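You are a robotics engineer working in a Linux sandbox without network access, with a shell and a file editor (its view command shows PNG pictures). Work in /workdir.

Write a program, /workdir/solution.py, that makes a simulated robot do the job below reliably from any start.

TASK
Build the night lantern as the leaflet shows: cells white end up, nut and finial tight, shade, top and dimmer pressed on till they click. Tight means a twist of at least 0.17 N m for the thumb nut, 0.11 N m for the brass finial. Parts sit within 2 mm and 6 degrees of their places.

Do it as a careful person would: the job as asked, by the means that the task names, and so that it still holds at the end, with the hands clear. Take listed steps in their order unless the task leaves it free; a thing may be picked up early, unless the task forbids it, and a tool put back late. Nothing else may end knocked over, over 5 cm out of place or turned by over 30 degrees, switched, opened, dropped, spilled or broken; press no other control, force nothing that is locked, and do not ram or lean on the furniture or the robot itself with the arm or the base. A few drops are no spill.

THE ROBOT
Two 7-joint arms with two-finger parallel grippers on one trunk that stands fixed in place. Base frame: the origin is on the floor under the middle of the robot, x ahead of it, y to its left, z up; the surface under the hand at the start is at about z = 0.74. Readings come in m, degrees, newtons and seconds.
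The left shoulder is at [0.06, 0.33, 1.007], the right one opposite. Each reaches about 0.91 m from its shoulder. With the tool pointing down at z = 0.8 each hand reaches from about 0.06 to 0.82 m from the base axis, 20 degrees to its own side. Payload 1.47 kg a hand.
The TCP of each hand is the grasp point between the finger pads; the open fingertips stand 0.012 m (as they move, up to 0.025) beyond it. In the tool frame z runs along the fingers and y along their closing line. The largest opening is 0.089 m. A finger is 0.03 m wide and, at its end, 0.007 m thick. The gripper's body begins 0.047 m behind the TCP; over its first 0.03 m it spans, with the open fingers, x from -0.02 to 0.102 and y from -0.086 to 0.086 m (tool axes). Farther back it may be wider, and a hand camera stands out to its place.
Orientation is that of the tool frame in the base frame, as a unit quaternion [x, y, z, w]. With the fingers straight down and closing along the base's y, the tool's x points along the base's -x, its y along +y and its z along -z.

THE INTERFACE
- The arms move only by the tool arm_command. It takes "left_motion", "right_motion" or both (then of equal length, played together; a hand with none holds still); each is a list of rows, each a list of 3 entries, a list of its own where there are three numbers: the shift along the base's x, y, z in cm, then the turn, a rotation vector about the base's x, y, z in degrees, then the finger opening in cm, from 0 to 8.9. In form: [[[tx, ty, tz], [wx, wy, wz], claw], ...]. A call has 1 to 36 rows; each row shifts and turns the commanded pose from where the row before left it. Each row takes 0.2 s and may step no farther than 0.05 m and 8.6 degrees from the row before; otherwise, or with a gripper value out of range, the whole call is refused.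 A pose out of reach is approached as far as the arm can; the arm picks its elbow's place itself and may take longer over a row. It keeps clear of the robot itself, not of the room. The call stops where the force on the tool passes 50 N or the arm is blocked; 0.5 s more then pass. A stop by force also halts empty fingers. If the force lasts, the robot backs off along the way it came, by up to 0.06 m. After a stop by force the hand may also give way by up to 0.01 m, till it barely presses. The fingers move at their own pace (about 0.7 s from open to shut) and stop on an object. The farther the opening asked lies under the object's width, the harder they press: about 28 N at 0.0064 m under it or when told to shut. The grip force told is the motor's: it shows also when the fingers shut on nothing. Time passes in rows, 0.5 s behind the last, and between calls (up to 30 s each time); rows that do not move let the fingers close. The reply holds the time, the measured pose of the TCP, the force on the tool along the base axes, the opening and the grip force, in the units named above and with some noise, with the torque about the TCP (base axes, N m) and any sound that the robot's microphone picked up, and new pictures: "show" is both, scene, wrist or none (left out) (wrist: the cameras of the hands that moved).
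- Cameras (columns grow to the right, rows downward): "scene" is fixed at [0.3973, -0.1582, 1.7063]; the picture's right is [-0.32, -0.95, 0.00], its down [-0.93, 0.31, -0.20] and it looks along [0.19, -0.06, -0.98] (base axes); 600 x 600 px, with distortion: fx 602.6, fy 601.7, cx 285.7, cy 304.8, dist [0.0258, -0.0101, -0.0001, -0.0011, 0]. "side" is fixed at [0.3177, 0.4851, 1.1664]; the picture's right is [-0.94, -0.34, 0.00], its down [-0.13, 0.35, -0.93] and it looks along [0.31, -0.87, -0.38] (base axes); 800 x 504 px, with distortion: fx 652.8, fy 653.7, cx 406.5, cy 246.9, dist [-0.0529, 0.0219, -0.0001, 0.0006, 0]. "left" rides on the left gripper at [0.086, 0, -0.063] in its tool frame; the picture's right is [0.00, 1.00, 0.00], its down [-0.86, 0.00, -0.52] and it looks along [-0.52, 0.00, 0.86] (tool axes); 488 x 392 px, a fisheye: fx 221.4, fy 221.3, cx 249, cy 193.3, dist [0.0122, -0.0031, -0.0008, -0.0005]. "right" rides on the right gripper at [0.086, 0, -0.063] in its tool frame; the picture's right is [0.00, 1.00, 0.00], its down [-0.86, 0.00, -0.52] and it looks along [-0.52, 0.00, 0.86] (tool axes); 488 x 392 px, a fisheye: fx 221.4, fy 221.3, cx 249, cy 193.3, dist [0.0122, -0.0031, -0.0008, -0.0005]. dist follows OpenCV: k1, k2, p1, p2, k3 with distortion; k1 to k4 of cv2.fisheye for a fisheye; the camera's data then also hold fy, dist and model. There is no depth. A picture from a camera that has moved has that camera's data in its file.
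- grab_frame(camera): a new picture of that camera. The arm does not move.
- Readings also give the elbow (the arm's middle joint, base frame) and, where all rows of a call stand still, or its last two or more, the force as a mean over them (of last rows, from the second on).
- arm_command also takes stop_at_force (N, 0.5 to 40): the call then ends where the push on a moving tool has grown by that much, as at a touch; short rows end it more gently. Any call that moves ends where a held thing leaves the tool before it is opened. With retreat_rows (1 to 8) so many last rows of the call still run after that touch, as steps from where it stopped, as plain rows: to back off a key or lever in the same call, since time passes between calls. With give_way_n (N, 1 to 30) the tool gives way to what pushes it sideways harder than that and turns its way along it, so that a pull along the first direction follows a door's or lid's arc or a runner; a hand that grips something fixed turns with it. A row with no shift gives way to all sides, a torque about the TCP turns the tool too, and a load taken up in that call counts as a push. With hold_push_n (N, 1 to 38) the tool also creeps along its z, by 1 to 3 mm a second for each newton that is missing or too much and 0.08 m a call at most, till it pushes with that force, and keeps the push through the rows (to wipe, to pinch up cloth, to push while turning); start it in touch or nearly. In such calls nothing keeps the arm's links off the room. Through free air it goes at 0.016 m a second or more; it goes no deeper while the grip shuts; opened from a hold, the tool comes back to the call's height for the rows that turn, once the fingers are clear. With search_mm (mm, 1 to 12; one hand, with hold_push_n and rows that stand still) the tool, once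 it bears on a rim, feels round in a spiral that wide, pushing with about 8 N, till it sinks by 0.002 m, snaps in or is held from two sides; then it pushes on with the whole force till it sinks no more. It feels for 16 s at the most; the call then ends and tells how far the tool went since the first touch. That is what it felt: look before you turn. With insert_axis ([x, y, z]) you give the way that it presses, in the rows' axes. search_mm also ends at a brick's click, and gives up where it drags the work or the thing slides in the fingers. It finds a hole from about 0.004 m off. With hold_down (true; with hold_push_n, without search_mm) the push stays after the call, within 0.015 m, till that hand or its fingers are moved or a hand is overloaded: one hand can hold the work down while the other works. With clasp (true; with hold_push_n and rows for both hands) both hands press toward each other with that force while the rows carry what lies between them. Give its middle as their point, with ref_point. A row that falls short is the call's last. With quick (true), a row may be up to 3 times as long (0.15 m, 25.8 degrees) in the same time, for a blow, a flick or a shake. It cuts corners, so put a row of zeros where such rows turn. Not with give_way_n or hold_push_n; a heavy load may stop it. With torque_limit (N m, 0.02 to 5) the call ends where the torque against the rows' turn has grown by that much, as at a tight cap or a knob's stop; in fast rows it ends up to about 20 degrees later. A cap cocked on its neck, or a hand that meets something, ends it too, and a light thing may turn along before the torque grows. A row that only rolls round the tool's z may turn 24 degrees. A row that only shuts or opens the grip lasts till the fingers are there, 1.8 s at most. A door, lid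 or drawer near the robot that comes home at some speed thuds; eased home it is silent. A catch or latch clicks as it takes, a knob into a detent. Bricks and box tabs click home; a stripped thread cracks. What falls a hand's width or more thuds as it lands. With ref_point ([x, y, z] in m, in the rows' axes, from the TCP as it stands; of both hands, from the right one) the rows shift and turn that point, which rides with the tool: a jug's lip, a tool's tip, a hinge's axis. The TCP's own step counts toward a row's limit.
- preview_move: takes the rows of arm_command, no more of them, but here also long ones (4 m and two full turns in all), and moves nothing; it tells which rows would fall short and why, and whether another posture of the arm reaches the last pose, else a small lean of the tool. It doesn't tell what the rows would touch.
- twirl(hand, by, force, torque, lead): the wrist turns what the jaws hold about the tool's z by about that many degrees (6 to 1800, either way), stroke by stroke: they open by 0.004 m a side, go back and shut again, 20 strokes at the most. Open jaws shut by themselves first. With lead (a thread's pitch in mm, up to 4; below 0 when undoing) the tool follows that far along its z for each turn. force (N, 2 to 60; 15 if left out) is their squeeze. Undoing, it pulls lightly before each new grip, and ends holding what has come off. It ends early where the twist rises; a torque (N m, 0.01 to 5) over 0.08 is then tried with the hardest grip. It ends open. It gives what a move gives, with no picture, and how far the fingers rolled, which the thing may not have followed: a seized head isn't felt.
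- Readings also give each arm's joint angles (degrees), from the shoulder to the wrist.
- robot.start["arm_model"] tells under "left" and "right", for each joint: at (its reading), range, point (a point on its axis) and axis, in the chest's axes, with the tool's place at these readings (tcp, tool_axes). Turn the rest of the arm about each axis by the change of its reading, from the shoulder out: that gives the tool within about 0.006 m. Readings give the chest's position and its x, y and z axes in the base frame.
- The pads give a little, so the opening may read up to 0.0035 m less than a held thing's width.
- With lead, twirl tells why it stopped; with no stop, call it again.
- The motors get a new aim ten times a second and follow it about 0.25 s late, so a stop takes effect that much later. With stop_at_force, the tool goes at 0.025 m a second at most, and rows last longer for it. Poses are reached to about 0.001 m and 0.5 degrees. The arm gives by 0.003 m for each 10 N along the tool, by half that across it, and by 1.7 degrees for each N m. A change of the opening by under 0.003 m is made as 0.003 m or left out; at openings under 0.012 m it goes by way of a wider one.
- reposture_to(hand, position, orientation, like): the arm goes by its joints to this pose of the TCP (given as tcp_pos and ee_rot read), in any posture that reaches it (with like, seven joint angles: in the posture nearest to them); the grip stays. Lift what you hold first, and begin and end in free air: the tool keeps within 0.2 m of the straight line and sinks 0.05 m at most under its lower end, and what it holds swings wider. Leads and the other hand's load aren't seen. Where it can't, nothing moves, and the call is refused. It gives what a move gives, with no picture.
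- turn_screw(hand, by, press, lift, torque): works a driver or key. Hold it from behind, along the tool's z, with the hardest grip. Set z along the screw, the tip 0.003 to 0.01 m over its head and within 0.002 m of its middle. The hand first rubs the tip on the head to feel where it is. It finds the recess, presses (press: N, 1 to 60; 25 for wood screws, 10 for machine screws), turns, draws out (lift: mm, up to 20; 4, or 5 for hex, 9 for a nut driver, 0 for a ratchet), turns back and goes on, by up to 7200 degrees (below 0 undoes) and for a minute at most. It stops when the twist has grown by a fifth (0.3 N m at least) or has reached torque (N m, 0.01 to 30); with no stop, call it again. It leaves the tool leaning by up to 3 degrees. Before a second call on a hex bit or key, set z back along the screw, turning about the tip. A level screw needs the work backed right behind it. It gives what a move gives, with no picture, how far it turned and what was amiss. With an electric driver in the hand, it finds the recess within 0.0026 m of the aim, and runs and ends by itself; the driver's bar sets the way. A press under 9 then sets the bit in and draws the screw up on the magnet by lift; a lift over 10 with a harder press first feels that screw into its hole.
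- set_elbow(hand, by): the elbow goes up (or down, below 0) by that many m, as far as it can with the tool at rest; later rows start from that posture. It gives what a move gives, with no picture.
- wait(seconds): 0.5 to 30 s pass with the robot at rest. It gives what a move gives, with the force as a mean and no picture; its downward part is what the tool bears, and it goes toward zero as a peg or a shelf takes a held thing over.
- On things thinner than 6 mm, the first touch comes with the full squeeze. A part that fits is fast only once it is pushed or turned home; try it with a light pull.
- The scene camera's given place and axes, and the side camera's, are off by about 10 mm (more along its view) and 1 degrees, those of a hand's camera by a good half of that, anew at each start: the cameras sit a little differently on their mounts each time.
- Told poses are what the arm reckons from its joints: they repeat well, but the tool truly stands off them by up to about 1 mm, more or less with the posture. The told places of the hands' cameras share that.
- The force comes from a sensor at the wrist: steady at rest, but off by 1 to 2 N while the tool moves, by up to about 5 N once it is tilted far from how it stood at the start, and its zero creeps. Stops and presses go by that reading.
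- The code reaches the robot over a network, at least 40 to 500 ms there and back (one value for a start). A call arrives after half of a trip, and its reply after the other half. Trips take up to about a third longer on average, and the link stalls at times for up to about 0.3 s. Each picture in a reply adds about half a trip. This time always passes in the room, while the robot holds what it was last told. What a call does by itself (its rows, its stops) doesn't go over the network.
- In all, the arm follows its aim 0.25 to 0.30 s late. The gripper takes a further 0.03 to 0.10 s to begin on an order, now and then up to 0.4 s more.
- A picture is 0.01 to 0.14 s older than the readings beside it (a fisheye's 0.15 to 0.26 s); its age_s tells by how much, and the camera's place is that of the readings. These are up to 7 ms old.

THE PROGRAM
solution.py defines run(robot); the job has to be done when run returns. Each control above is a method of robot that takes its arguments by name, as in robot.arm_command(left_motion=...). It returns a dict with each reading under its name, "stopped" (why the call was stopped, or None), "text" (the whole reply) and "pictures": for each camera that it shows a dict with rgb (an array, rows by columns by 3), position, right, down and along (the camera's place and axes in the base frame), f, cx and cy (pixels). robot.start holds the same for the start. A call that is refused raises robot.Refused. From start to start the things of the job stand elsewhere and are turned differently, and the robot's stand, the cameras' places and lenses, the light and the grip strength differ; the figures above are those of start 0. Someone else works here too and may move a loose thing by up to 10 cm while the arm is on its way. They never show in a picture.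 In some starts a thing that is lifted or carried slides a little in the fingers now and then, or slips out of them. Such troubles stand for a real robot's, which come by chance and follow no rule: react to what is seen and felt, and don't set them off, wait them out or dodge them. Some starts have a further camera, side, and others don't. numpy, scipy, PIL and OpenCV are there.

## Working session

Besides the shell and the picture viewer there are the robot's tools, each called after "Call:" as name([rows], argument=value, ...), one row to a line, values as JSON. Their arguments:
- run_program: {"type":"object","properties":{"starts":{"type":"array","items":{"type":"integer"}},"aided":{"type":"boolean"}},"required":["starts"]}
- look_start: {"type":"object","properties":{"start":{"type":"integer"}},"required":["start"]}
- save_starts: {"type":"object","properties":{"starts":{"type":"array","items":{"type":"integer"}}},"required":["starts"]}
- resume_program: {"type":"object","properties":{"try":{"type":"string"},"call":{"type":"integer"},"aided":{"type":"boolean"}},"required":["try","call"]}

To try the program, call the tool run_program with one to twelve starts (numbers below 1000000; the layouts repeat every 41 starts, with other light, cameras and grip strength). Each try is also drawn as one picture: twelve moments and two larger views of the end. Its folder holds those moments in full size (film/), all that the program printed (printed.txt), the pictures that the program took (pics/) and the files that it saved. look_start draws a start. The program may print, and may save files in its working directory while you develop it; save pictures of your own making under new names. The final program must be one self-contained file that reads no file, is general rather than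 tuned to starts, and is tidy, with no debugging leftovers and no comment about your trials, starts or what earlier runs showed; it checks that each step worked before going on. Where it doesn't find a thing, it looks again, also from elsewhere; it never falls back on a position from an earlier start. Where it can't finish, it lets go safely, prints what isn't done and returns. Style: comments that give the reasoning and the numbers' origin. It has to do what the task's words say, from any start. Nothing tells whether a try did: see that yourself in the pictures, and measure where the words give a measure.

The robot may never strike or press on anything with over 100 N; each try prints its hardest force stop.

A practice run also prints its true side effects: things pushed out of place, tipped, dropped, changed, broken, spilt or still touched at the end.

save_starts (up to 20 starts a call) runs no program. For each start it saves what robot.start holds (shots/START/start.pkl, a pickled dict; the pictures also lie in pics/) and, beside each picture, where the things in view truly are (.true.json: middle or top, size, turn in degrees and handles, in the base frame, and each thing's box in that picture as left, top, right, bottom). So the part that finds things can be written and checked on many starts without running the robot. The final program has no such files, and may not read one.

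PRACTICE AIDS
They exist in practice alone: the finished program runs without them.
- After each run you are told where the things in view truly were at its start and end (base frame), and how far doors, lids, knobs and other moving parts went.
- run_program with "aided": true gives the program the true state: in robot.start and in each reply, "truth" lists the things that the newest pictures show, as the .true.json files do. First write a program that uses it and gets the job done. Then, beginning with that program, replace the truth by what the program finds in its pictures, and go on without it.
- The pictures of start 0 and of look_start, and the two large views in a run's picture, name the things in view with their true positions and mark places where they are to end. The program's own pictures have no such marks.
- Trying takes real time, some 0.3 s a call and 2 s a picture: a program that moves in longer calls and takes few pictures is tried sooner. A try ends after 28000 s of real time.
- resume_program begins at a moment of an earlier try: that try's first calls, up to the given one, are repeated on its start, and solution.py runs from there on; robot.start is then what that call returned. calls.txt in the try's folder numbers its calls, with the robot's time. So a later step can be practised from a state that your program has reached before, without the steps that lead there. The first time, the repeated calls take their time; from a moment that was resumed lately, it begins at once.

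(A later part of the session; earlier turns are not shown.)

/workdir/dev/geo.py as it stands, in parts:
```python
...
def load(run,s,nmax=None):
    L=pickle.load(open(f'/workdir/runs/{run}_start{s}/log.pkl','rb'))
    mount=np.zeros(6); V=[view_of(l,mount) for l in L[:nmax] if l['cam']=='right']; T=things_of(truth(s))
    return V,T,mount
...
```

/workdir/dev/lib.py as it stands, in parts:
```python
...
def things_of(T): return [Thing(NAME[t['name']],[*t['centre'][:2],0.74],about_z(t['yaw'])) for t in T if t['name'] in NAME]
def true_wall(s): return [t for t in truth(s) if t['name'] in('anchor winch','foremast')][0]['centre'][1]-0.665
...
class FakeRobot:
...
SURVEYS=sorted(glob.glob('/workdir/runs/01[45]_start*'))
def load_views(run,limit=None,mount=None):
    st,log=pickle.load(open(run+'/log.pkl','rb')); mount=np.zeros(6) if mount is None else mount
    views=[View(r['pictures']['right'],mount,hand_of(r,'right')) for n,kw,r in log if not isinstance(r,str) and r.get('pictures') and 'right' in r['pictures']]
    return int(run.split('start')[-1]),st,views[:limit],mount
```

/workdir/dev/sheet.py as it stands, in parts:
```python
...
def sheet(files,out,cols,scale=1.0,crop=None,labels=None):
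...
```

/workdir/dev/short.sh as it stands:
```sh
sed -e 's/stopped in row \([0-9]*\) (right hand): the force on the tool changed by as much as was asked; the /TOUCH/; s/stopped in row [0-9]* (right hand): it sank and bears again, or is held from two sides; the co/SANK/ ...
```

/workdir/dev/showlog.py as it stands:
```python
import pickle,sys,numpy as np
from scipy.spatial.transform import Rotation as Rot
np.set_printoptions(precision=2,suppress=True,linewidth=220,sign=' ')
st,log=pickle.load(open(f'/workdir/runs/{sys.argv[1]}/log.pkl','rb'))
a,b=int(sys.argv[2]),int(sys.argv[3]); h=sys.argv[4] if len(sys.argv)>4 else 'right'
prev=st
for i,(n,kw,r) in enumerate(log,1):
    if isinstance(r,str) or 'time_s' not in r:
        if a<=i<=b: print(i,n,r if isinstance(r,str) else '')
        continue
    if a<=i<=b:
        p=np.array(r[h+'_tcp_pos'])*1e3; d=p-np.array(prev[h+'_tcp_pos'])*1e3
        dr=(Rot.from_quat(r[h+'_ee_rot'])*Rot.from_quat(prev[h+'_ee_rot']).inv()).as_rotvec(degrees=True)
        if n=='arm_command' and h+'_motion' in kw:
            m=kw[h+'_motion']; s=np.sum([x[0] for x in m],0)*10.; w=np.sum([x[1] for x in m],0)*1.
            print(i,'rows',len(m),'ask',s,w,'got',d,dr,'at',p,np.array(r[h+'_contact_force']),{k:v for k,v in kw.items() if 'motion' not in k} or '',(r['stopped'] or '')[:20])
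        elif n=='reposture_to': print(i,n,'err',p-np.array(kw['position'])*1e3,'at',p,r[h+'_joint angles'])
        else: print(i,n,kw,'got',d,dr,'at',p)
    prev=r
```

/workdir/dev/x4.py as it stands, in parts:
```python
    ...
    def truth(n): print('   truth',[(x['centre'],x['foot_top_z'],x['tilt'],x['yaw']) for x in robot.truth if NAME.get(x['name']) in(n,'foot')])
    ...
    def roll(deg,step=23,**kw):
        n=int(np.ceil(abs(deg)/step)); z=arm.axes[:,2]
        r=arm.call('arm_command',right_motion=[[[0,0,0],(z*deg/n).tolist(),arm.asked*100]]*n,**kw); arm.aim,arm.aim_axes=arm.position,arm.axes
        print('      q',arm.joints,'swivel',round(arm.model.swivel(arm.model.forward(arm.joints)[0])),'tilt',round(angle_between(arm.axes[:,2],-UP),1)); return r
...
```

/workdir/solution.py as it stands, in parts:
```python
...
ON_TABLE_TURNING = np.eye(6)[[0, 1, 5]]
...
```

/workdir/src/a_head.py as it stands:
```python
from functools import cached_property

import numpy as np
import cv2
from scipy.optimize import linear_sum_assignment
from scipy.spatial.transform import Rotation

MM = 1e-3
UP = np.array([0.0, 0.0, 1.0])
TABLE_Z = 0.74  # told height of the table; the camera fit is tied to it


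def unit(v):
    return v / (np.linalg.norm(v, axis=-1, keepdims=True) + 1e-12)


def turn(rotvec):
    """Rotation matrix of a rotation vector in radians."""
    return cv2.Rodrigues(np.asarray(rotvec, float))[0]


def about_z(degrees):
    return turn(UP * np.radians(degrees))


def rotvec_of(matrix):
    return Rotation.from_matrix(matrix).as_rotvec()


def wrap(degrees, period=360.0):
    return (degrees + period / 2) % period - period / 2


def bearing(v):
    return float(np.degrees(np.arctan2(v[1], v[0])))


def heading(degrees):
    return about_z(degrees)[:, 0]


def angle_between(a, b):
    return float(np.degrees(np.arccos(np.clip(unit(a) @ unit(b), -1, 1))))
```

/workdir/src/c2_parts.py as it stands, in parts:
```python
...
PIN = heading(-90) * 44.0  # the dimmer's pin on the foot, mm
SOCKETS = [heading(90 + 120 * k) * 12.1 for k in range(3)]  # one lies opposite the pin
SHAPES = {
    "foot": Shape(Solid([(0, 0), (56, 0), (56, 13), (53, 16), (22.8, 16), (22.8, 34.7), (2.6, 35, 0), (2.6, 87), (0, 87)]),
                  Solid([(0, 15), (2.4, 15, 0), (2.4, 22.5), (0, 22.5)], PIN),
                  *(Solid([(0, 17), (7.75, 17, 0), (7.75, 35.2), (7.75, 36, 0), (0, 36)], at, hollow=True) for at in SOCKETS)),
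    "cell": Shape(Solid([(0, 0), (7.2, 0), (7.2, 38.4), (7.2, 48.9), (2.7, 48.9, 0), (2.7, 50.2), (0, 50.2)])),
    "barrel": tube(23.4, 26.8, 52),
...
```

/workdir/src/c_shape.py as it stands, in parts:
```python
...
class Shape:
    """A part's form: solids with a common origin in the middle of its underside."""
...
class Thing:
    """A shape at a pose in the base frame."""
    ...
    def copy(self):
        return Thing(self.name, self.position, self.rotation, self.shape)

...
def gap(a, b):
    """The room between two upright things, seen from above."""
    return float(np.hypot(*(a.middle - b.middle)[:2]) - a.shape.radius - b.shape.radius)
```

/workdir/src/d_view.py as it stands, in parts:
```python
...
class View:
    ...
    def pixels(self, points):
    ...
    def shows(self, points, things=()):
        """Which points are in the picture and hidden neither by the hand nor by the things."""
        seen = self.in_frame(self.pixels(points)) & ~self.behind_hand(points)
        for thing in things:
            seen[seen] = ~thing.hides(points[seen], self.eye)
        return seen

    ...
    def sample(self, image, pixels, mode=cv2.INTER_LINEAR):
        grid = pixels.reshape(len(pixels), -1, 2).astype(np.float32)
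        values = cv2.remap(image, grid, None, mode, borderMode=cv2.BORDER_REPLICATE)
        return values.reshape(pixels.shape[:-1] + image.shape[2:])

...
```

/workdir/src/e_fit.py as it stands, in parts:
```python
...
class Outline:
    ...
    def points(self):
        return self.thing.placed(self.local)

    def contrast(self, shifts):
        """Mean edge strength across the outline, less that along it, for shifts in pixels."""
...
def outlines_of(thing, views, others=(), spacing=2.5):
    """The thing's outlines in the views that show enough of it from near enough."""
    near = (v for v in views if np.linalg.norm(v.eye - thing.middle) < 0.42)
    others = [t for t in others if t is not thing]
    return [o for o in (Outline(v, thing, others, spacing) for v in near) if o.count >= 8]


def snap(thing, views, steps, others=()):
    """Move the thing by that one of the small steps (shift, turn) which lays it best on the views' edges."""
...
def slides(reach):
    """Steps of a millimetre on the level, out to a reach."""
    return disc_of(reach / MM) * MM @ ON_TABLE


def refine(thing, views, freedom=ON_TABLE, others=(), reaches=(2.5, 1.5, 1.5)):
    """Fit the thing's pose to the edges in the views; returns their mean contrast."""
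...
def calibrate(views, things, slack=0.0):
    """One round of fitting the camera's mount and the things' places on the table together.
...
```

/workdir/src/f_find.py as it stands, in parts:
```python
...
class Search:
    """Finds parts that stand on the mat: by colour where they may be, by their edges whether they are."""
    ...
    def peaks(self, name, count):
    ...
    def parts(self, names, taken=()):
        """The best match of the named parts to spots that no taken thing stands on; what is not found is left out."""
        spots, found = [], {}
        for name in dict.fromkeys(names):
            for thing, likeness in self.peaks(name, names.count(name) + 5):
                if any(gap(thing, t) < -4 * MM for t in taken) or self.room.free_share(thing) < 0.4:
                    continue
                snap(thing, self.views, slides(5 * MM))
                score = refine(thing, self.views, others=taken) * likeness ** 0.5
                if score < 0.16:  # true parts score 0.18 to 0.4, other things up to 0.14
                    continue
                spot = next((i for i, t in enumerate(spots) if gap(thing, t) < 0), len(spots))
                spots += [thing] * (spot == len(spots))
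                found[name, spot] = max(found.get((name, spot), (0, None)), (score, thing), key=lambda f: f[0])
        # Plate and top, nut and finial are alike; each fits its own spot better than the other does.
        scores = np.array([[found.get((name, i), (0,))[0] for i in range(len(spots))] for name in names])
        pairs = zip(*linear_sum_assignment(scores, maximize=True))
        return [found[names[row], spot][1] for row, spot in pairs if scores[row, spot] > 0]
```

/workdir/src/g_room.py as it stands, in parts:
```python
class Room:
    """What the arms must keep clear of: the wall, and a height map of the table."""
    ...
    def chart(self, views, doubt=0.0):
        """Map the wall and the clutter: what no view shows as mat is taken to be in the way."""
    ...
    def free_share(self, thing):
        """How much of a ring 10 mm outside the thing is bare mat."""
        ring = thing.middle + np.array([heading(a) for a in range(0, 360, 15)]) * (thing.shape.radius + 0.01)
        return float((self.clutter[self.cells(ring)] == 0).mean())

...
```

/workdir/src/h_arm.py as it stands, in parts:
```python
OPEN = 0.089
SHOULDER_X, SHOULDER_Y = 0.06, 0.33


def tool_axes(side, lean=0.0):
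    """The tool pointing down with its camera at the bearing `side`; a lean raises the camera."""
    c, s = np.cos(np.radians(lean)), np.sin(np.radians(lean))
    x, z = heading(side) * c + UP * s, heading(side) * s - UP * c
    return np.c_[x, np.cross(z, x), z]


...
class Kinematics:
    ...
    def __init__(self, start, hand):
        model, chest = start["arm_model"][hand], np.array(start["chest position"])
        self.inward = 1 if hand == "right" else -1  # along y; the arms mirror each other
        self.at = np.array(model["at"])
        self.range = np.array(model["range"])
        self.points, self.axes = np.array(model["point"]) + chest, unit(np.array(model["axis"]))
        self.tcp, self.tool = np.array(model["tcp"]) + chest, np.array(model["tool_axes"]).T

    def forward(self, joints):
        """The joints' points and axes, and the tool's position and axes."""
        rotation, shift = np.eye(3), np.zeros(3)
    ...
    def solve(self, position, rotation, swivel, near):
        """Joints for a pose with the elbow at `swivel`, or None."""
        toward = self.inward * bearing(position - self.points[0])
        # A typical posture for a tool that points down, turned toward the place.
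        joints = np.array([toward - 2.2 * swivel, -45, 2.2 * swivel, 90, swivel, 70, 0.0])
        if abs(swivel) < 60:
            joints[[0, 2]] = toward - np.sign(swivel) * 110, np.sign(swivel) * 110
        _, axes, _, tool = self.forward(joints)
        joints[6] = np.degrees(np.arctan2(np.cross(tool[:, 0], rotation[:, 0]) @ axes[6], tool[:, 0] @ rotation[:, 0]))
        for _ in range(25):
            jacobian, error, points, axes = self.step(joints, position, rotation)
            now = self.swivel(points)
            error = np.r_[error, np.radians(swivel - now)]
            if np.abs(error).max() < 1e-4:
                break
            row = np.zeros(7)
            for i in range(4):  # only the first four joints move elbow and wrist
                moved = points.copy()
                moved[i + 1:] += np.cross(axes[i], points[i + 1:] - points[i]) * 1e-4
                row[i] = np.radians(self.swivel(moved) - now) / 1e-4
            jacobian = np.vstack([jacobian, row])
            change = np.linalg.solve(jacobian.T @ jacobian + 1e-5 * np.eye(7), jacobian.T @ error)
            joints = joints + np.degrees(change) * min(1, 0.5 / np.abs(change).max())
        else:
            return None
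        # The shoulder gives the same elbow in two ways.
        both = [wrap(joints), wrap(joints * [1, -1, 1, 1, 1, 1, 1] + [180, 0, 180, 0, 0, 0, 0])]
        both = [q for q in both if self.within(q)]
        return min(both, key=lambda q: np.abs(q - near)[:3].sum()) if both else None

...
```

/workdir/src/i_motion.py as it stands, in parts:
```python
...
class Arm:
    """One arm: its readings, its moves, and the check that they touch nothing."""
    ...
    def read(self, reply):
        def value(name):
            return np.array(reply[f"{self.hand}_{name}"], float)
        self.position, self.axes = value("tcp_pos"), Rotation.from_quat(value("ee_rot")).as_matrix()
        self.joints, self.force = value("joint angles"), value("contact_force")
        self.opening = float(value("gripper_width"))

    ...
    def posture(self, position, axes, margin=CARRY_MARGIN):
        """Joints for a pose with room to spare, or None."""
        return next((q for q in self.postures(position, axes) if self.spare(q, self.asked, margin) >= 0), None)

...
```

View /workdir/view/a.png

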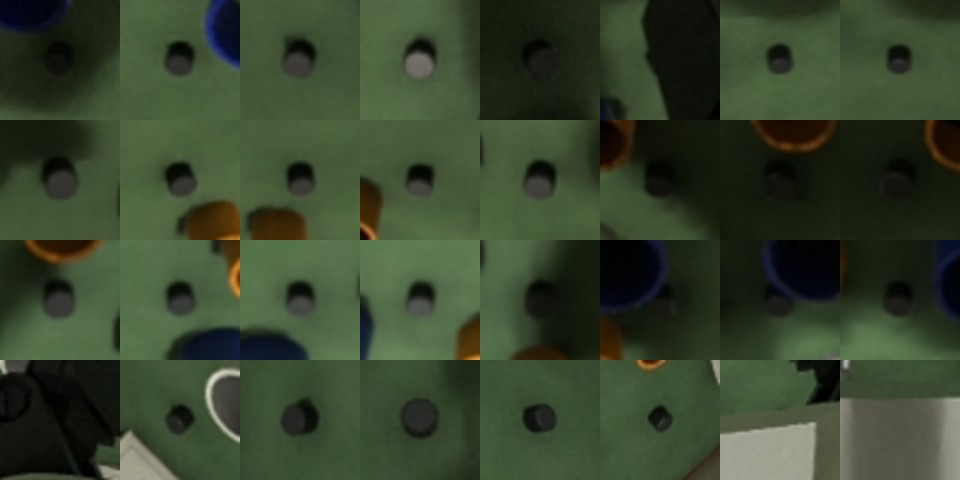

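```bash
cd /workdir; cat > /tmp/dim3.py <<'E'
import sys; sys.path.insert(0,'/workdir/dev')
from lib import *
import time
M=pickle.load(open('/workdir/dev/mounts.pkl','rb'))
tr={};fa={}
for run in SURVEYS:
    s,st,views,mount=load_views(run); mount+=M[s]; T=things_of(truth(s)); room=Room(); room.chart(views)
    S=Search(room,views); foot=[t for t in T if t.name=='foot']; t0=time.time()
    for n in SHAPES:
        if n=='foot': continue
        for k,(t,l) in enumerate(S.peaks(n,16)):
            f=room.free_share(t)
            if f<0.45 or gap(t,foot[0])<-0.004: continue
            snap(t,views,slides(5*MM)); c=refine(t,views,others=foot)
            near=min(T,key=lambda u:np.linalg.norm(u.position-t.position)); e=np.linalg.norm(near.position-t.position)
            if near.name==n and e<0.005: tr.setdefault(n,[]).append((c*(l*f)**.5,k,l,f,s))
            else: fa.setdefault(n,[]).append((c*(l*f)**.5,near.name if e<0.03 else '??',s))
    print(s,round(time.time()-t0,1),end='; ')
print()
for n in tr:
    a=np.array(tr[n]); print(n,len(a),'min score',a[:,0].min().round(2),'max rank',a[:,1].max(),'min l',a[:,2].min().round(2),'min free',a[:,3].min().round(2),'false',[(round(x[0],2),x[1],x[2]) for x in sorted(fa.get(n,[]))[::-1][:3]], 'false??',[(round(x[0],2),x[2]) for x in sorted(fa.get(n,[]))[::-1] if x[1]=='??'][:2])
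E
python3 /tmp/dim3.py
```

```text
17 4.0; 2 5.8; 6 4.6; 8 6.3; 13 4.2; 14 4.3; 20 4.2; 24 6.1; 25 5.2; 27 5.2; 28 5.2; 
cell 33 min score 0.2 max rank 2.0 min l 0.49 min free 0.92 false [(0.02, '??', 13), (0.02, 'shade', 2), (0.02, '??', 2)] false?? [(0.02, 13), (0.02, 2)]
barrel 11 min score 0.26 max rank 0.0 min l 0.43 min free 0.96 false [(0.09, '??', 17), (0.07, '??', 8), (0.07, '??', 24)] false?? [(0.09, 17), (0.07, 8)]
dimmer 11 min score 0.19 max rank 10.0 min l 0.51 min free 0.83 false [(0.14, '??', 17), (0.14, '??', 25), (0.13, '??', 27)] false?? [(0.14, 17), (0.14, 25)]
collar 11 min score 0.35 max rank 0.0 min l 0.71 min free 0.96 false [(0.08, 'filter', 24), (0.07, 'filter', 13), (0.07, 'filter', 25)] false?? [(0.05, 13), (0.03, 14)]
plate 11 min score 0.29 max rank 0.0 min l 0.91 min free 1.0 false [(0.31, 'top', 6), (0.3, 'top', 27), (0.29, 'top', 24)] false?? [(0.2, 14), (0.16, 20)]
nut 11 min score 0.26 max rank 1.0 min l 0.8 min free 0.96 false [(0.21, 'finial', 20), (0.18, 'finial', 2), (0.18, 'finial', 14)] false?? [(0.15, 2), (0.14, 2)]
filter 11 min score 0.28 max rank 0.0 min l 0.56 min free 0.92 false [(0.05, '??', 8), (0.04, 'nut', 27), (0.04, 'finial', 28)] false?? [(0.05, 8), (0.04, 2)]
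shade 11 min score 0.29 max rank 1.0 min l 0.54 min free 0.79 false [(0.12, 'plate', 8), (0.11, 'plate', 17), (0.11, 'plate', 14)] false?? [(0.06, 6), (0.05, 14)]
top 11 min score 0.34 max rank 1.0 min l 0.9 min free 0.96 false [(0.35, 'plate', 8), (0.32, 'plate', 28), (0.32, 'plate', 25)] false?? [(0.21, 20), (0.21, 28)]
finial 11 min score 0.22 max rank 1.0 min l 0.77 min free 1.0 false [(0.23, 'nut', 17), (0.19, 'nut', 13), (0.18, 'nut', 27)] false?? [(0.14, 6), (0.12, 17)]
```

```bash
cd /workdir; for s in 16 18; do sh dev/short.sh runs/010_start$s/printed.txt | grep -E "^[a-z]+ call|hover|enter|search|down|push[0-9]* .*snap|mech|in hand" | sed -e 's/ t [0-9.]* part//; s/ M \[[^]]*\]//; s/ w [0-9.]* [0-9.]*//; s/ load.*//; s/TOUCH.*/T/; s/ \[\]//' | cut -c1-90 | paste -sd'|' | sed 's/|\([a-z]* call\)/\n\1/g' | cut -c1-520; echo; done
```

```text
cell call 25| mech - vision [ 0.15 -0.09 -0. ]| in hand xy [-0.93 0.45 -0. ] 0.3361102044582367| hover 52 [-12.13 1.63 38.26] F [-0.2 -0.2 -0.3]| enter 53 [-11.72 1.82 29.37] F [ 0.5 -0.3 -0.2]| down 55 [-11.22 2.02 16.27] F [ 0.5 -0.5 0.5] T
cell call 60| mech - vision [-0.26 0.03 -0. ]| in hand xy [-0.82 0.2 0. ] 0.40059998631477356| hover 87 [ 4.35 -11.45 38.15] F [-0.2 -0.4 -0.3]| enter 88 [ 4.32 -10.68 29.77] F [-0.4 -0.3 0. ]| down 90 [ 4.52 -10.98 15.87] F [-0.2 0. 0.7] T
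cell call 95| mech - vision [ 0.18 -0.17 0. ]| in hand xy [-1.34 -0.17 0. ] 0.27613845467567444| hover 121 [ 8.09 9.19 38.18] F [-0.4 -0.6 0.1]| enter 122 [ 7.68 9.6 30.18] F [-0.1 -0.4 -0.1]| down 124 [ 7.49 9.09 15.78] F [-0.1 -0.5 0.9] T
barrel call 129| mech - vision [-0.27 -0.36 0. ]| in hand xy [-0.29 0.73 -0. ] 0.39248916506767273| hover 155 [-0.03 -0.31 38.08] F [ 0.1 -0.1 0.4]| enter 156 [ 0.17 0.09 30.28] F [-0.1 -0.5 0. ]| down 158 [ 0.07 0.09 16.18] F [-0.1 -0.5 0.2] T
dimmer call 163| mech - vision [-0.17 0.09 0. ]| in hand xy [ 0.08 1.02 -0. ] 0.26142215728759766| hover 189 [43.19 -7.18 25.29] F [-0.1 -0.4 0.2]| enter 190 [42.94 -6.89 22.98] F [-0.3 -0.3 0.8] T| search 192 [42.59 -6.38 17.69] F [-0.4 -0.3 1.3] SANK [' [-0.0004, 0.0006, -0.0053]']| push18 197 [43.73 -6.32 14.3 ] F [-6.2 0.9 17.2] ['heard: snap']
collar call 201| mech - vision [ 0.2 -0.24 0. ]| in hand xy [-0.44 0.27 0. ] 0.4173562526702881| hover 228 [ 0.1 -0.05 71.08] F [ 0.1 -0.2 0. ]| enter 229 [ 0.2 0.05 62.88] F [-0.2 -0.3 0.2]| down 231 [-0.3 0.45 20.98] F [-0.4 -0.1 0. ]
plate call 235| mech - vision [-0.28 -0.3 0. ]| in hand xy [-0.49 0.44 -0. ] 0.3444976806640625| hover 261 [-0.28 -0.29 89.68] F [ 0. -0.5 0.2]| enter 262 [ 0.02 0.11 81.98] F [-0.3 -0.4 0.2]| down 264 [ 0.42 -0.09 68.58] F [-0.2 -0.3 0.5] T
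nut call 269| mech - vision [-0.29 -0.3 -0. ]| in hand xy [-0.2 0.91 0. ] 0.2920985817909241| hover 296 [ 0.21 -0.23 90.39] F [-0.3 0. 0. ]| enter 297 [ 0.11 0.77 86.29] F [-0.3 0.1 0.9] T
filter call 317| mech - vision [ 0.03 -0.57 -0. ]| in hand xy [-0.74 0.79 -0. ] 0.33792415261268616| hover 345 [-0.22 -0.01 85.18] F [-0.5 0.1 0.3]| enter 346 [ 0.08 0.09 77.08] F [-0.5 0.1 0.3]
shade call 352| mech - vision [0.23 0.15 0. ]| in hand xy [-0.96 0.79 0. ] 0.4279329180717468| hover 380 [ 0.23 0.01 84.98] F [-0.6 0. 0.2]| enter 381 [ 0.31 0.39 78.68] F [-0.6 0.2 1.1] T| down 383 [ 0.93 0.51 78.48] F [-0.6 0. 1.2] T| push18 387 [ 0.99 0.94 76.68] F [-7.3 2.1 18.6] ['heard: snap']
top call 391| mech - vision [ 0.05 -0.28 0. ]| in hand xy [-0.64 0.41 -0. ] 0.3308030962944031| hover 419 [ -0.02 -0.05 131.08] F [-0.4 -0.1 0.1]| enter 420 [ 0.47 0.11 124.18] F [-0.1 -0.1 0.7] T| down 422 [ 0.57 0.11 124.18] F [-0.6 -0.2 0.7] T| push14 425 [ 0.42 0.68 122.69] F [-4.7 1.4 13.3] ['heard: snap']
finial call 429| mech - vision [0.4 0.24 0. ]| in hand xy [-1.32 0.67 -0. ] 0.32099661231040955| hover 455 [ -0.24 0.09 150.88] F [-0.5 -0.3 -0.2]| enter 456 [ 0.44 0.9 147.38] F [1. 1.4 0. ] T

cell call 25| mech - vision [-0.41 0.21 0. ]| in hand xy [-0.7 0.24 0. ] 0.34339070320129395| hover 51 [12.18 -0.25 37.82] F [-0.2 0. 0. ]| enter 52 [11.87 -0.37 33.93] F [-0.7 -0.3 -0.1] T| search 54 [11.88 -0.27 15.92] F [-0.1 -0.3 0.4] SANK [' [-0.0001, 0.0, -0.0182]']
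cell call 60| mech - vision [-0.59 0.33 0. ]| in hand xy [-0.46 0.44 0. ] 0.2607855796813965| hover 87 [-5.26 10.75 38.11] F [-0.4 0. 0.2]| enter 88 [-5.76 10.55 33.91] F [-0.5 -0.6 -0.2] T| search 90 [-5.67 10.04 16.15] F [-0.4 0.2 0.2] SANK [' [0.0001, -0.0001, -0.0184]']
cell call 96| mech - vision [0.19 0.13 0. ]| in hand xy [ 0.24 -0. -0. ] 0.29403263330459595| hover 122 [ -7.05 -10.31 38.31] F [-0.1 0.1 -0.7]| enter 123 [ -6.45 -10.31 30.51] F [ 0.2 0. -0.3]| down 125 [ -6.34 -10.11 15.91] F [-0.6 0.1 0.3] T
barrel call 130| mech - vision [-0.2 -0.64 0. ]| in hand xy [-0.08 0.25 0. ] 0.3565715253353119| hover 156 [-0.19 -0.01 37.82] F [ 0.1 0.1 -0.3]| enter 157 [ 0.11 -0.41 29.52] F [ 0.3 -0.2 -0.3]| down 159 [-0.11 -0.01 16.12] F [0.4 0.1 0.4] T
dimmer call 164| mech - vision [-0.33 0.1 0. ]| in hand xy [-0.37 0.2 -0. ] 0.27795353531837463| hover 191 [-43.84 0.97 25.5 ] F [ 0.2 -0.2 0.2]| enter 192 [-43.84 1.57 17.3 ] F [ 0.3 -0.3 -0.1]| push18 197 [-42.01 1.14 12.64] F [-3.1 0.5 14.1] ['heard: snap']
collar call 201| mech - vision [-0.17 -0.15 0. ]| in hand xy [-0.44 -0.15 0. ] 0.39233118295669556| hover 229 [-0.06 -0.35 70.72] F [ 0.1 -0.1 -0.2]| enter 230 [-0.16 0.55 63.02] F [ 0.4 -0.1 -0.2]| down 232 [-0.26 -0.15 20.72] F [ 0.4 -0.2 0.1]
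plate call 236| mech - vision [0.16 0.34 0. ]| in hand xy [-0.46 0.6 -0. ] 0.3237292468547821| hover 263 [-0.25 0.17 89.72] F [0.5 0.1 0.3]| enter 264 [-0.09 0.21 81.72] F [-0.2 -0.3 0. ]| down 266 [ 0.05 -0.03 67.92] F [ 0. -0.3 0.9] T
nut call 271| mech - vision [-0.44 0.25 -0. ]| in hand xy [-0.25 -0.01 0. ] 0.2807583510875702| hover 298 [ 0.07 -0.25 89.82] F [0.1 0. 0.1]| enter 299 [-0.23 -0.35 83.62] F [-0.1 -0.3 0.3] T
filter call 319| mech - vision [-0.17 -0.13 -0. ]| in hand xy [-0.12 0.16 0. ] 0.3390131890773773| hover 346 [ 0.09 0.05 85.22] F [ 0.2 -0.2 0.3]| enter 347 [-0.01 0.05 81.72] F [ 0.3 -0.2 0.7] T| search 349 [-3.31 2.09 76.62] F [ 0.7 -0.4 0.8] SANK [' [-0.0037, 0.0018, -0.005]']
shade call 355| arm.travel(hover,ax); v=look(n+' over'); p0=t.position.copy()
```

```bash
cd /workdir; python3 dev/showlog.py 010_start16 28 50 | cut -c1-200
```

```text
28 reposture_to err [-0.18  0.    0.2 ] at [350.  -73.1 840.4] [-46.4, -48.1, 84.3, 139.5, 56.2, 62.5, -74.4]
29 rows 1 ask [ 0.  0.  0.] [ 0.  0.  0.] got [ 0.1 -0.1 -0.1] [ 0.    0.    0.09] at [350.1 -73.2 840.3] [ 0.  -0.2  0.4] {'show': 'wrist'} 
30 reposture_to err [ 0.66  0.47 -0.27] at [ 371.8    3.2  839.9] [-56.9, -46.7, 95.9, 125.5, 54.2, 62.7, -65.8]
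31 rows 1 ask [ 0.  0.  0.] [ 0.  0.  0.] got [-0.1 -0.4  0. ] [ 0.14 -0.18  0.  ] at [ 371.7    2.8  839.9] [ 0.  -0.2 -0.2] {'show': 'wrist'} 
32 rows 2 ask [  0.    0.  -41.2] [ 0.  0.  0.] got [ -0.4  -0.2 -41. ] [-0.07  0.09 -0.09] at [ 371.3    2.6  798.9] [-0.1 -0.1  0.4]  
33 rows 1 ask [ 0.  0.  0.] [ 0.  0.  0.] got [-0.2  0.  -0.1] [ 0.07 -0.09  0.09] at [ 371.1    2.6  798.8] [-0.2  0.   0.6] {'show': 'wrist'} 
34 rows 1 ask [ 0.  0.  0.] [ 0.  0.  0.] got [ 0.   0.1  0.1] [ 0.  0.  0.] at [ 371.1    2.7  798.9] [-0.1  0.   0.5]  
35 rows 1 ask [ 0.  0.  0.] [ 0.  0.  0.] got [ 0.  0.  0.] [ 0.  0.  0.] at [ 371.1    2.7  798.9] [-0.2 -0.1  0.5] {'show': 'wrist'} 
36 rows 1 ask [ 0.  0.  0.] [ 0.  0.  0.] got [ 0.  0.  0.] [ 0.  0.  0.] at [ 371.1    2.7  798.9] [-0.2 -0.1  0.4]  
37 rows 2 ask [  0.    0.   41.2] [ 0.  0.  0.] got [-0.1  0.2 41.9] [ 0.  0.  0.] at [ 371.     2.9  840.8] [-0.3 -0.3  0.2]  
38 reposture_to err [-0.25  0.14  0.13] at [ 366.1   11.4  840.3] [-55.9, -47.7, 95.6, 125.1, 55.3, 63.4, 24.8]
39 rows 1 ask [ 0.  0.  0.] [ 0.  0.  0.] got [ 0.1  0.   0. ] [ 0.11 -0.02  0.  ] at [ 366.2   11.4  840.3] [-0.2 -0.1  0.3] {'show': 'wrist'} 
40 rows 2 ask [  0.    0.  -41.2] [ 0.  0.  0.] got [  0.4  -0.2 -41.8] [-0.11  0.02 -0.  ] at [ 366.6   11.2  798.5] [ 0.  -0.6  0.1]  
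41 rows 1 ask [ 0.  0.  0.] [ 0.  0.  0.] got [-0.3  0.1  0.4] [ 0.11 -0.02  0.  ] at [ 366.3   11.3  798.9] [ 0.  -0.4  0.5] {'show': 'wrist'} 
42 rows 1 ask [ 0.  0.  0.] [ 0.  0.  0.] got [ 0.1 -0.1  0. ] [-0.11  0.02 -0.  ] at [ 366.4   11.2  798.9] [ 0.1 -0.6  0.6]  
43 rows 1 ask [ 0.  0.  0.] [ 0.  0.  0.] got [ 0.  0.  0.] [ 0.  0.  0.] at [ 366.4   11.2  798.9] [-0.1 -0.6  0.6] {'show': 'wrist'} 
44 rows 2 ask [  0.   0.  80.] [ 0.  0.  0.] got [-0.4  0.4 80.2] [ 0.  0.  0.] at [ 366.    11.6  879.1] [-0.2 -0.5 -0.1]  
45 rows 1 ask [ 0.  0.  0.] [ 0.  0.  0.] got [ 0.2  0.  -0.2] [ 0.  0.  0.] at [ 366.2   11.6  878.9] [-0.1 -0.4 -0.1] {'show': 'wrist'} 
46 reposture_to err [ 0.2  -0.29 -0.03] at [ 458.1 -243.7  910.8] [-75.8, -49.1, 75.5, 131.2, 49.7, 73.3, 162.7]
47 rows 1 ask [ 0.  0.  0.] [ 0.  0.  0.] got [ 0.1  0.3  0.1] [ 0.    0.    0.23] at [ 458.2 -243.4  910.9] [-0.2 -0.4  0.1] {'show': 'wrist'} 
48 reposture_to err [-0.1   0.01 -0.13] at [ 457.8 -243.4  910.7] [-73.4, -43.1, 75.4, 132.0, 45.2, 69.0, -13.9]
49 rows 1 ask [ 0.  0.  0.] [ 0.  0.  0.] got [ 0.  0.  0.] [ 0.  0.  0.] at [ 457.8 -243.4  910.7] [-0.1 -0.4 -0.2] {'show': 'wrist'} 
50 rows 1 ask [-18.64   2.98   0.  ] [ 0.  0.  0.] got [-18.5   3.3  -0.1] [-0.01 -0.11 -0.  ] at [ 439.3 -240.1  910.6] [-0.2 -0.4 -0.6]  
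```

```bash
cd /workdir; cat > /tmp/yaw.py <<'E'
import sys; sys.path.insert(0,'/workdir/dev')
from lib import *
import time
M=pickle.load(open('/workdir/dev/mounts.pkl','rb'))
def yaw_scores(foot,views,mode):
    angles=np.arange(0,360,2.0); total=np.zeros(len(angles))
    spots=foot.position+np.array([about_z(a)@PIN for a in angles])*MM+UP*0.021
    for v in views:
        seen=v.shows(spots,[Thing('foot',foot.position,shape=Shape(SHAPES['foot'].solids[0]))])
        rgb=v.sample(v.colours,v.pixels(spots)); r=rgb[:,0]/(rgb.sum(1)+15)
        total+=seen*(r-np.median(r))
    return angles,total
for run in SURVEYS+['/workdir/runs/010_start16','/workdir/runs/010_start18','/workdir/runs/010_start11']:
    s,st,views,mount=load_views(run,12); mount+=M[s] if s in M else 0; T=things_of(truth(s)); foot=[t for t in T if t.name=='foot'][0]
    if '010' in run: views=views[8:11]
    a,t=yaw_scores(foot,views,0); k=t.argmax(); second=t[np.abs(wrap(a-a[k]))>14].max()
    print(s,s in M,round(wrap(a[k]-bearing(foot.rotation[:,0])),1),round(t[k],2),round(second,2))
E
python3 /tmp/yaw.py; grep -h " grip " runs/010_start1[68]/printed.txt | sed 's/.* w //' | cut -c1-10 | paste -sd' '
```

```text
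17 True 2.0 0.24 0.02
2 True -2.0 0.89 0.19
6 True 2.0 0.52 0.31
8 True 1.0 0.33 0.06
13 True 1.0 0.65 0.17
14 True 2.0 0.68 0.2
20 True 3.0 0.38 0.18
24 True -1.0 0.96 0.27
25 True -1.0 0.54 0.14
27 True 1.0 0.71 0.13
28 True -2.0 0.68 0.33
16 False 7.0 0.12 0.09
18 False 16.0 0.2 0.16
11 False 2.0 0.43 0.2
14.3 23.1  14.3 23.7  14.3 22.7  53.6 21.9  16.7 22.3  60.1 21.4  53.6 21.9  23.2 16.0  37.2 21.8  48.7 24.4  49.6 19.6  24.8 22.0  14.4 23.4  14.4 23.3  14.4 23.1  53.2 22.3  16.7 22.2  59.7 22.3  51.7 17.0  23.9 21.9  36.9 16.2 
```

```bash
cd /workdir; cat > /tmp/yaw.py <<'E'
import sys; sys.path.insert(0,'/workdir/dev')
from lib import *
import time
M=pickle.load(open('/workdir/dev/mounts.pkl','rb'))
PLAIN=Shape(SHAPES['foot'].solids[0]); PINS=Shape(SHAPES['foot'].solids[1]); SOCK=Shape(*SHAPES['foot'].solids[2:])
def scan(foot,views,shape):
    angles=np.arange(0,360,2.0); total=np.zeros(len(angles)); plain=Thing('foot',foot.position,shape=PLAIN)
    for i,a in enumerate(angles):
        t=Thing('x',foot.position,about_z(a),shape)
        total[i]=sum(o.contrast(np.zeros((1,2)))[0] for o in outlines_of(t,views,[plain]))
    return angles,total
for run in ['/workdir/runs/010_start16','/workdir/runs/010_start18','/workdir/runs/010_start11']+SURVEYS:
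    s,st,views,mount=load_views(run,12); T=things_of(truth(s)); foot=[t for t in T if t.name=='foot'][0]; true=bearing(foot.rotation[:,0])
    if s in M: mount+=M[s]
    else:
        for slack in(0.02,0.008,0,0): calibrate(views,T,slack)
        views=views[8:11]
    out=[]
    for sh,per in((PINS,360),(SOCK,120)):
        t0=time.time(); a,t=scan(foot,views,sh); k=t.argmax(); second=t[np.abs(wrap(a-a[k],per))>(14 if per==360 else 30)].max()
        out+=[round(wrap(a[k]-true,per),1),round(t[k],2),round(second,2),round(time.time()-t0,1),'|']
    print(s,*out)
E
python3 /tmp/yaw.py
```

```text
16 -1.0 0.42 0.39 0.4 | 1.0 1.18 0.19 0.6 |
18 0.0 0.45 0.28 0.4 | 0.0 0.91 0.13 0.8 |
11 2.0 0.31 0.3 0.4 | 0.0 1.0 0.09 0.7 |
17 -30.0 0.24 0.17 0.6 | 0.0 0.76 0.18 0.9 |
2 -2.0 1.0 0.59 0.9 | 2.0 2.08 0.4 1.4 |
6 26.0 0.28 0.27 0.5 | 0.0 1.15 0.29 0.7 |
8 1.0 0.55 0.23 0.5 | -1.0 1.43 0.3 0.8 |
13 -1.0 0.51 0.42 1.0 | 1.0 2.43 0.4 1.4 |
14 2.0 0.38 0.21 0.7 | -2.0 0.78 0.19 0.8 |
20 17.0 0.31 0.28 0.5 | 5.0 1.08 0.26 0.7 |
24 -1.0 0.8 0.44 1.0 | 1.0 2.59 0.46 1.4 |
25 -1.0 0.46 0.33 0.6 | 1.0 1.28 0.31 0.9 |
27 1.0 0.52 0.31 0.9 | -1.0 2.53 0.5 1.4 |
28 -2.0 0.46 0.45 1.0 | 2.0 2.05 0.41 1.5 |
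```

```bash
cd /workdir; cat > /tmp/pin.py <<'E'
import sys; sys.path.insert(0,'/workdir/dev')
from lib import *
ims=[]
for run in ['/workdir/runs/010_start16','/workdir/runs/010_start18','/workdir/runs/010_start11']:
    s,st,views,mount=load_views(run,12); T=things_of(truth(s)); foot=[t for t in T if t.name=='foot'][0]
    for slack in(0.02,0.008,0,0): calibrate(views,T,slack)
    for v in views[8:12]:
        u=v.pixels(foot.position+UP*0.016); im=cv2.getRectSubPix(np.uint8((v.rgb/255)**0.6*255),(170,170),tuple(map(float,u)))
        ims.append(im[...,::-1].copy())
sheet(ims,'/workdir/view/a.png',4,1.6)
E
python3 /tmp/pin.py
```

```text
(no output)
```

View /workdir/view/a.png

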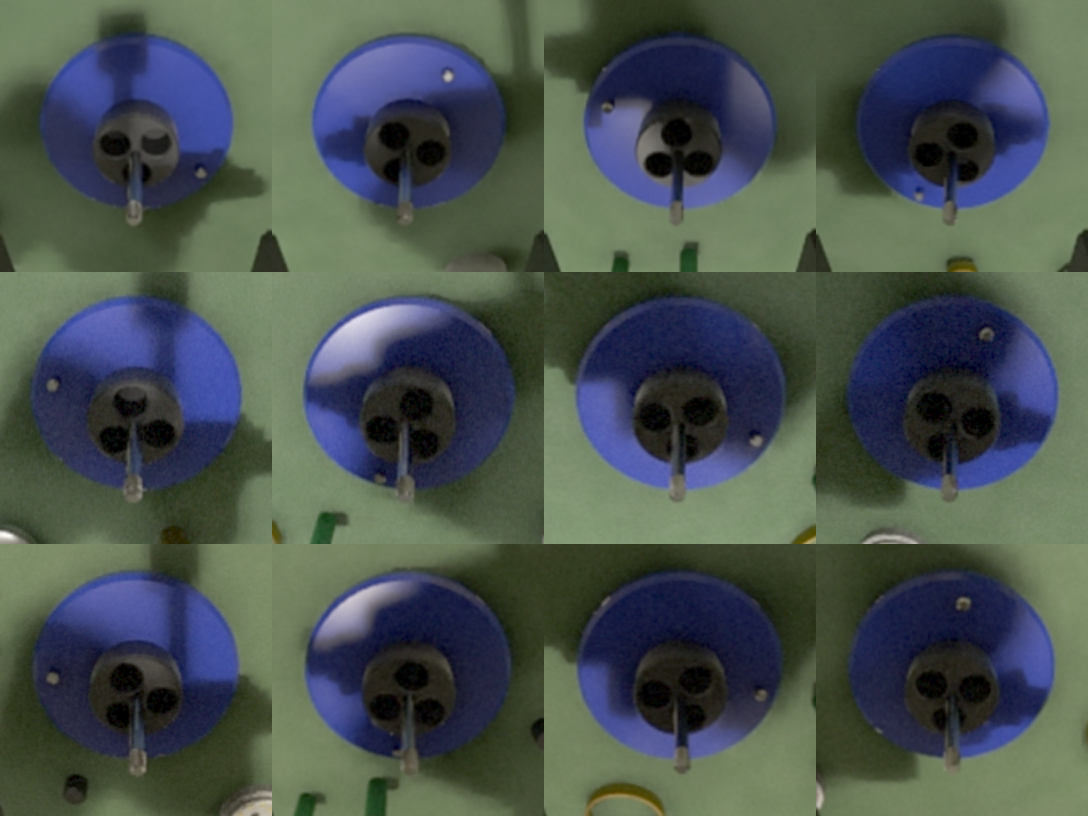

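```bash
cd /workdir; cat > /tmp/yaw.py <<'E'
import sys; sys.path.insert(0,'/workdir/dev')
from lib import *
M=pickle.load(open('/workdir/dev/mounts.pkl','rb'))
PLAIN=Shape(SHAPES['foot'].solids[0])
def scan(foot,views):
    angles=np.arange(0,360,1.0); total=np.zeros(len(angles))
    spots=foot.position+np.array([about_z(a)@PIN for a in angles])*MM+UP*0.021
    for v in views:
        seen=v.shows(spots,[Thing('foot',foot.position,shape=PLAIN)])
        rgb=v.sample(v.colours,v.pixels(spots)); r=rgb[:,0]/(rgb.sum(1)+15)
        total+=seen*np.roll(seen,16)*np.roll(seen,-16)*(r-np.maximum(np.roll(r,16),np.roll(r,-16)))
    return angles,total
for run in ['/workdir/runs/010_start16','/workdir/runs/010_start18','/workdir/runs/010_start11']+SURVEYS:
    s,st,views,mount=load_views(run,12); T=things_of(truth(s)); foot=[t for t in T if t.name=='foot'][0]; true=bearing(foot.rotation[:,0])
    if s in M: mount+=M[s]
    else:
        for slack in(0.02,0.008,0,0): calibrate(views,T,slack)
        views=views[8:11]
    a,t=scan(foot,views); k=t.argmax(); second=t[np.abs(wrap(a-a[k]))>14].max()
    foot.rotation=about_z(a[k]); refine(foot,views,ON_TABLE_TURNING)
    print(s,round(wrap(a[k]-true),1),round(t[k],2),round(second,2),round(wrap(bearing(foot.rotation[:,0])-true),1))
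E
python3 /tmp/yaw.py
```

```text
16 0.0 0.4 0.08 -0.3
18 0.0 0.27 0.15 0.4
11 2.0 0.4 0.09 0.2
17 2.0 0.28 0.02 0.1
2 -1.0 0.85 0.0 -0.6
6 1.0 0.57 0.18 0.4
8 0.0 0.3 0.03 0.2
13 0.0 0.63 0.05 -0.0
14 3.0 0.59 0.09 -0.2
20 2.0 0.44 0.16 0.8
24 -1.0 0.9 0.0 0.6
25 0.0 0.31 0.07 -0.4
27 2.0 0.84 0.02 0.1
28 -1.0 0.22 0.03 -0.2
```

```bash
cd /workdir; python3 - <<'E'
import re
def sub(f,a,b,n=1):
    s=open(f).read(); assert a in s,(f,a); open(f,'w').write(s.replace(a,b,n))
sub('src/a_head.py','from functools import cached_property\n','from functools import cached_property\nfrom typing import NamedTuple\n')
open('src/c2_parts.py','a').write('''

class Fit(NamedTuple):
    """How a part is held and how it goes on."""
    width: float  # between the fingers
    tips: float  # the fingertips above its underside: low enough to hold, too high to meet the lantern
    entry: float  # its underside above the foot's, where it would strike a rim if it were off
    seat: float  # the same where it belongs
    onto: str  # the part that guides it
    finish: str


FITS = {name: Fit(*np.multiply(sizes, MM), onto, finish) for name, *sizes, onto, finish in [
    ("foot", 45.6, 21, 0, 0, "", ""),
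    ("cell", 14.4, 34, 35, 16, "foot", "lower"),
    ("barrel", 53.6, 32, 35, 16, "foot", "lower"),
    ("dimmer", 16.8, 4, 22.5, 16, "foot", "press"),
    ("collar", 60.0, 2, 68, 16, "barrel", "let fall"),
    ("plate", 53.6, 2, 87, 68, "foot", "lower"),
    ("nut", 24.2, 8, 87, 77, "foot", "screw"),
    ("filter", 37.7, 16, 82, 77, "plate", "lower"),
    ("shade", 48.5, 36, 82, 77, "plate", "press"),
    ("top", 49.7, 6.5, 129, 123, "shade", "press"),
    ("finial", 24.8, 13, 149, 141, "top", "screw")]}
# The leaflet's order, with each part's place on the foot (mm).
STEPS = ([("cell", socket) for socket in SOCKETS] + [("barrel", np.zeros(3)), ("dimmer", PIN)]
         + [(name, np.zeros(3)) for name in ("collar", "plate", "nut", "filter", "shade", "top", "finial")])
''')
sub('src/f_find.py','self.peaks(name, names.count(name) + 5)','self.peaks(name, 16)')
sub('src/f_find.py','self.room.free_share(thing) < 0.4','self.room.free_share(thing) < 0.65')
sub('src/h_arm.py','''        self.tcp, self.tool = np.array(model["tcp"]) + chest, np.array(model["tool_axes"]).T
''','''        self.tcp, self.tool = np.array(model["tcp"]) + chest, np.array(model["tool_axes"]).T
        self.shoulder, self.wrist = self.points[0], (self.points[4] - self.tcp) @ self.tool
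        self.span = np.linalg.norm(np.diff(self.points[[0, 3, 4]], axis=0), axis=1).sum()
''')
sub('src/h_arm.py','''        toward = self.inward''','''        if np.linalg.norm(position + rotation @ self.wrist - self.shoulder) > self.span:
            return None
        toward = self.inward''')
sub('src/h_arm.py','SHOULDER_X, SHOULDER_Y = 0.06, 0.33\n','')
E
cat > /tmp/zone.py <<'E'
import sys; sys.path.insert(0,'/workdir/dev')
from lib import *
import time
rb=FakeRobot(0); room=Room(); arm=Arm(rb,'right',room); left=Arm(rb,'left',room); arm.other,left.other=left,arm
m=arm.model; print(m.wrist,m.span,m.shoulder,m.points)
for q in (m.at,m.at+20):
    p,a,t,T=m.forward(q); print((p[4]-t)@T,np.linalg.norm(p[4]-p[0]))
room.wall=-2
left.joints=left.model.solve(np.array([0.33,0.42,1.08]),tool_axes(270),50,left.joints); _,_,left.position,left.axes=left.model.forward(left.joints)
for b in (-20,10,40):
  for r in (0.26,0.3,0.33,0.36,0.4,0.62,0.66,0.68,0.70,0.72,0.74):
    p=m.shoulder*[1,1,0]+heading(b)*r+UP*0.74
    print(b,r,[sum(arm.posture(p+UP*h,tool_axes(s),0.008) is not None for s in range(0,360,30)) for h in(0.045,0.1,0.16,0.22)],end=' | ' )
  print()
room.wall=-0.5
for x in (0.4,0.55,0.7):
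  for d in (0.08,0.1,0.12,0.14,0.16,0.2):
    p=np.array([x,-0.5+d,0.74])
    print(x,d,[sum(arm.posture(p+UP*h,tool_axes(s),0.008) is not None for s in range(0,360,30)) for h in(0.045,0.22)],end=' | ' )
  print()
for s in range(30):
    f=[t for t in things_of(truth(s)) if t.name=='foot'][0]; w=[t for t in truth(s) if t['name'] in('anchor winch','foremast')][0]['centre']
    print(s,'r %.2f wall %.2f leaflet %.2f'%(np.linalg.norm((f.position-m.shoulder)[:2]),f.position[1]-true_wall(s),w[0]+0.32-f.position[0]),end='; ')
E
python3 /tmp/zone.py
```

```text
[ 0.07  0.04 -0.25] 0.6488044629333927 [ 0.06 -0.33  1.01] [[ 0.06 -0.33  1.01]
 [ 0.06 -0.33  1.01]
 [-0.02 -0.15  1.23]
 [ 0.02 -0.17  1.25]
 [ 0.32 -0.31  1.36]
 [ 0.32 -0.31  1.36]
 [ 0.39 -0.35  1.26]]
[ 0.07  0.04 -0.25] 0.4402574246960521
[ 0.07  0.01 -0.25] 0.35168713533179685
-20 0.26 [0, 11, 12, 12] | -20 0.3 [11, 12, 12, 12] | -20 0.33 [12, 12, 12, 12] | -20 0.36 [12, 12, 12, 12] | -20 0.4 [12, 12, 12, 12] | -20 0.62 [7, 7, 6, 6] | -20 0.66 [5, 5, 4, 3] | -20 0.68 [4, 4, 3, 2] | -20 0.7 [2, 2, 2, 0] | -20 0.72 [1, 0, 0, 0] | -20 0.74 [0, 0, 0, 0] | 
10 0.26 [0, 11, 12, 12] | 10 0.3 [11, 12, 12, 12] | 10 0.33 [12, 12, 12, 12] | 10 0.36 [12, 12, 12, 12] | 10 0.4 [12, 12, 12, 12] | 10 0.62 [7, 7, 6, 6] | 10 0.66 [5, 5, 4, 3] | 10 0.68 [4, 4, 3, 2] | 10 0.7 [2, 2, 2, 0] | 10 0.72 [1, 0, 0, 0] | 10 0.74 [0, 0, 0, 0] | 
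40 0.26 [0, 11, 12, 12] | 40 0.3 [11, 12, 12, 12] | 40 0.33 [12, 12, 12, 12] | 40 0.36 [12, 12, 12, 12] | 40 0.4 [12, 12, 12, 12] | 40 0.62 [7, 7, 6, 6] | 40 0.66 [5, 5, 4, 3] | 40 0.68 [4, 4, 3, 2] | 40 0.7 [2, 2, 2, 0] | 40 0.72 [1, 0, 0, 0] | 40 0.74 [0, 0, 0, 0] | 
0.4 0.08 [2, 3] | 0.4 0.1 [9, 9] | 0.4 0.12 [12, 12] | 0.4 0.14 [12, 12] | 0.4 0.16 [12, 12] | 0.4 0.2 [12, 12] | 
0.55 0.08 [3, 3] | 0.55 0.1 [9, 9] | 0.55 0.12 [12, 12] | 0.55 0.14 [12, 12] | 0.55 0.16 [12, 12] | 0.55 0.2 [12, 12] | 
0.7 0.08 [1, 0] | 0.7 0.1 [3, 2] | 0.7 0.12 [5, 4] | 0.7 0.14 [7, 5] | 0.7 0.16 [7, 5] | 0.7 0.2 [6, 5] | 
0 r 0.56 wall 0.28 leaflet 0.23; 1 r 0.52 wall 0.28 leaflet 0.28; 2 r 0.62 wall 0.32 leaflet 0.22; 3 r 0.46 wall 0.19 leaflet 0.28; 4 r 0.54 wall 0.32 leaflet 0.20; 5 r 0.54 wall 0.34 leaflet 0.22; 6 r 0.59 wall 0.07 leaflet 0.17; 7 r 0.49 wall 0.37 leaflet 0.32; 8 r 0.44 wall 0.39 leaflet 0.44; 9 r 0.52 wall 0.34 leaflet 0.23; 10 r 0.54 wall 0.36 leaflet 0.23; 11 r 0.59 wall 0.39 leaflet 0.29; 12 r 0.48 wall 0.29 leaflet 0.25; 13 r 0.58 wall 0.35 leaflet 0.18; 14 r 0.61 wall 0.20 leaflet 0.13; 15 r 0.48 wall 0.34 leaflet 0.32; 16 r 0.41 wall 0.26 leaflet 0.44; 17 r 0.40 wall 0.36 leaflet 0.42; 18 r 0.54 wall 0.34 leaflet 0.22; 19 r 0.53 wall 0.35 leaflet 0.34; 20 r 0.33 wall 0.24 leaflet 0.47; 21 r 0.63 wall 0.34 leaflet 0.23; 22 r 0.46 wall 0.32 leaflet 0.28; 23 r 0.46 wall 0.27 leaflet 0.28; 24 r 0.60 wall 0.32 leaflet 0.20; 25 r 0.69 wall 0.25 leaflet 0.09; 26 r 0.56 wall 0.37 leaflet 0.21; 27 r 0.58 wall 0.40 leaflet 0.20; 28 r 0.60 wall 0.40 leaflet 0.18; 29 r 0.62 wall 0.16 leaflet 0.11; 
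```

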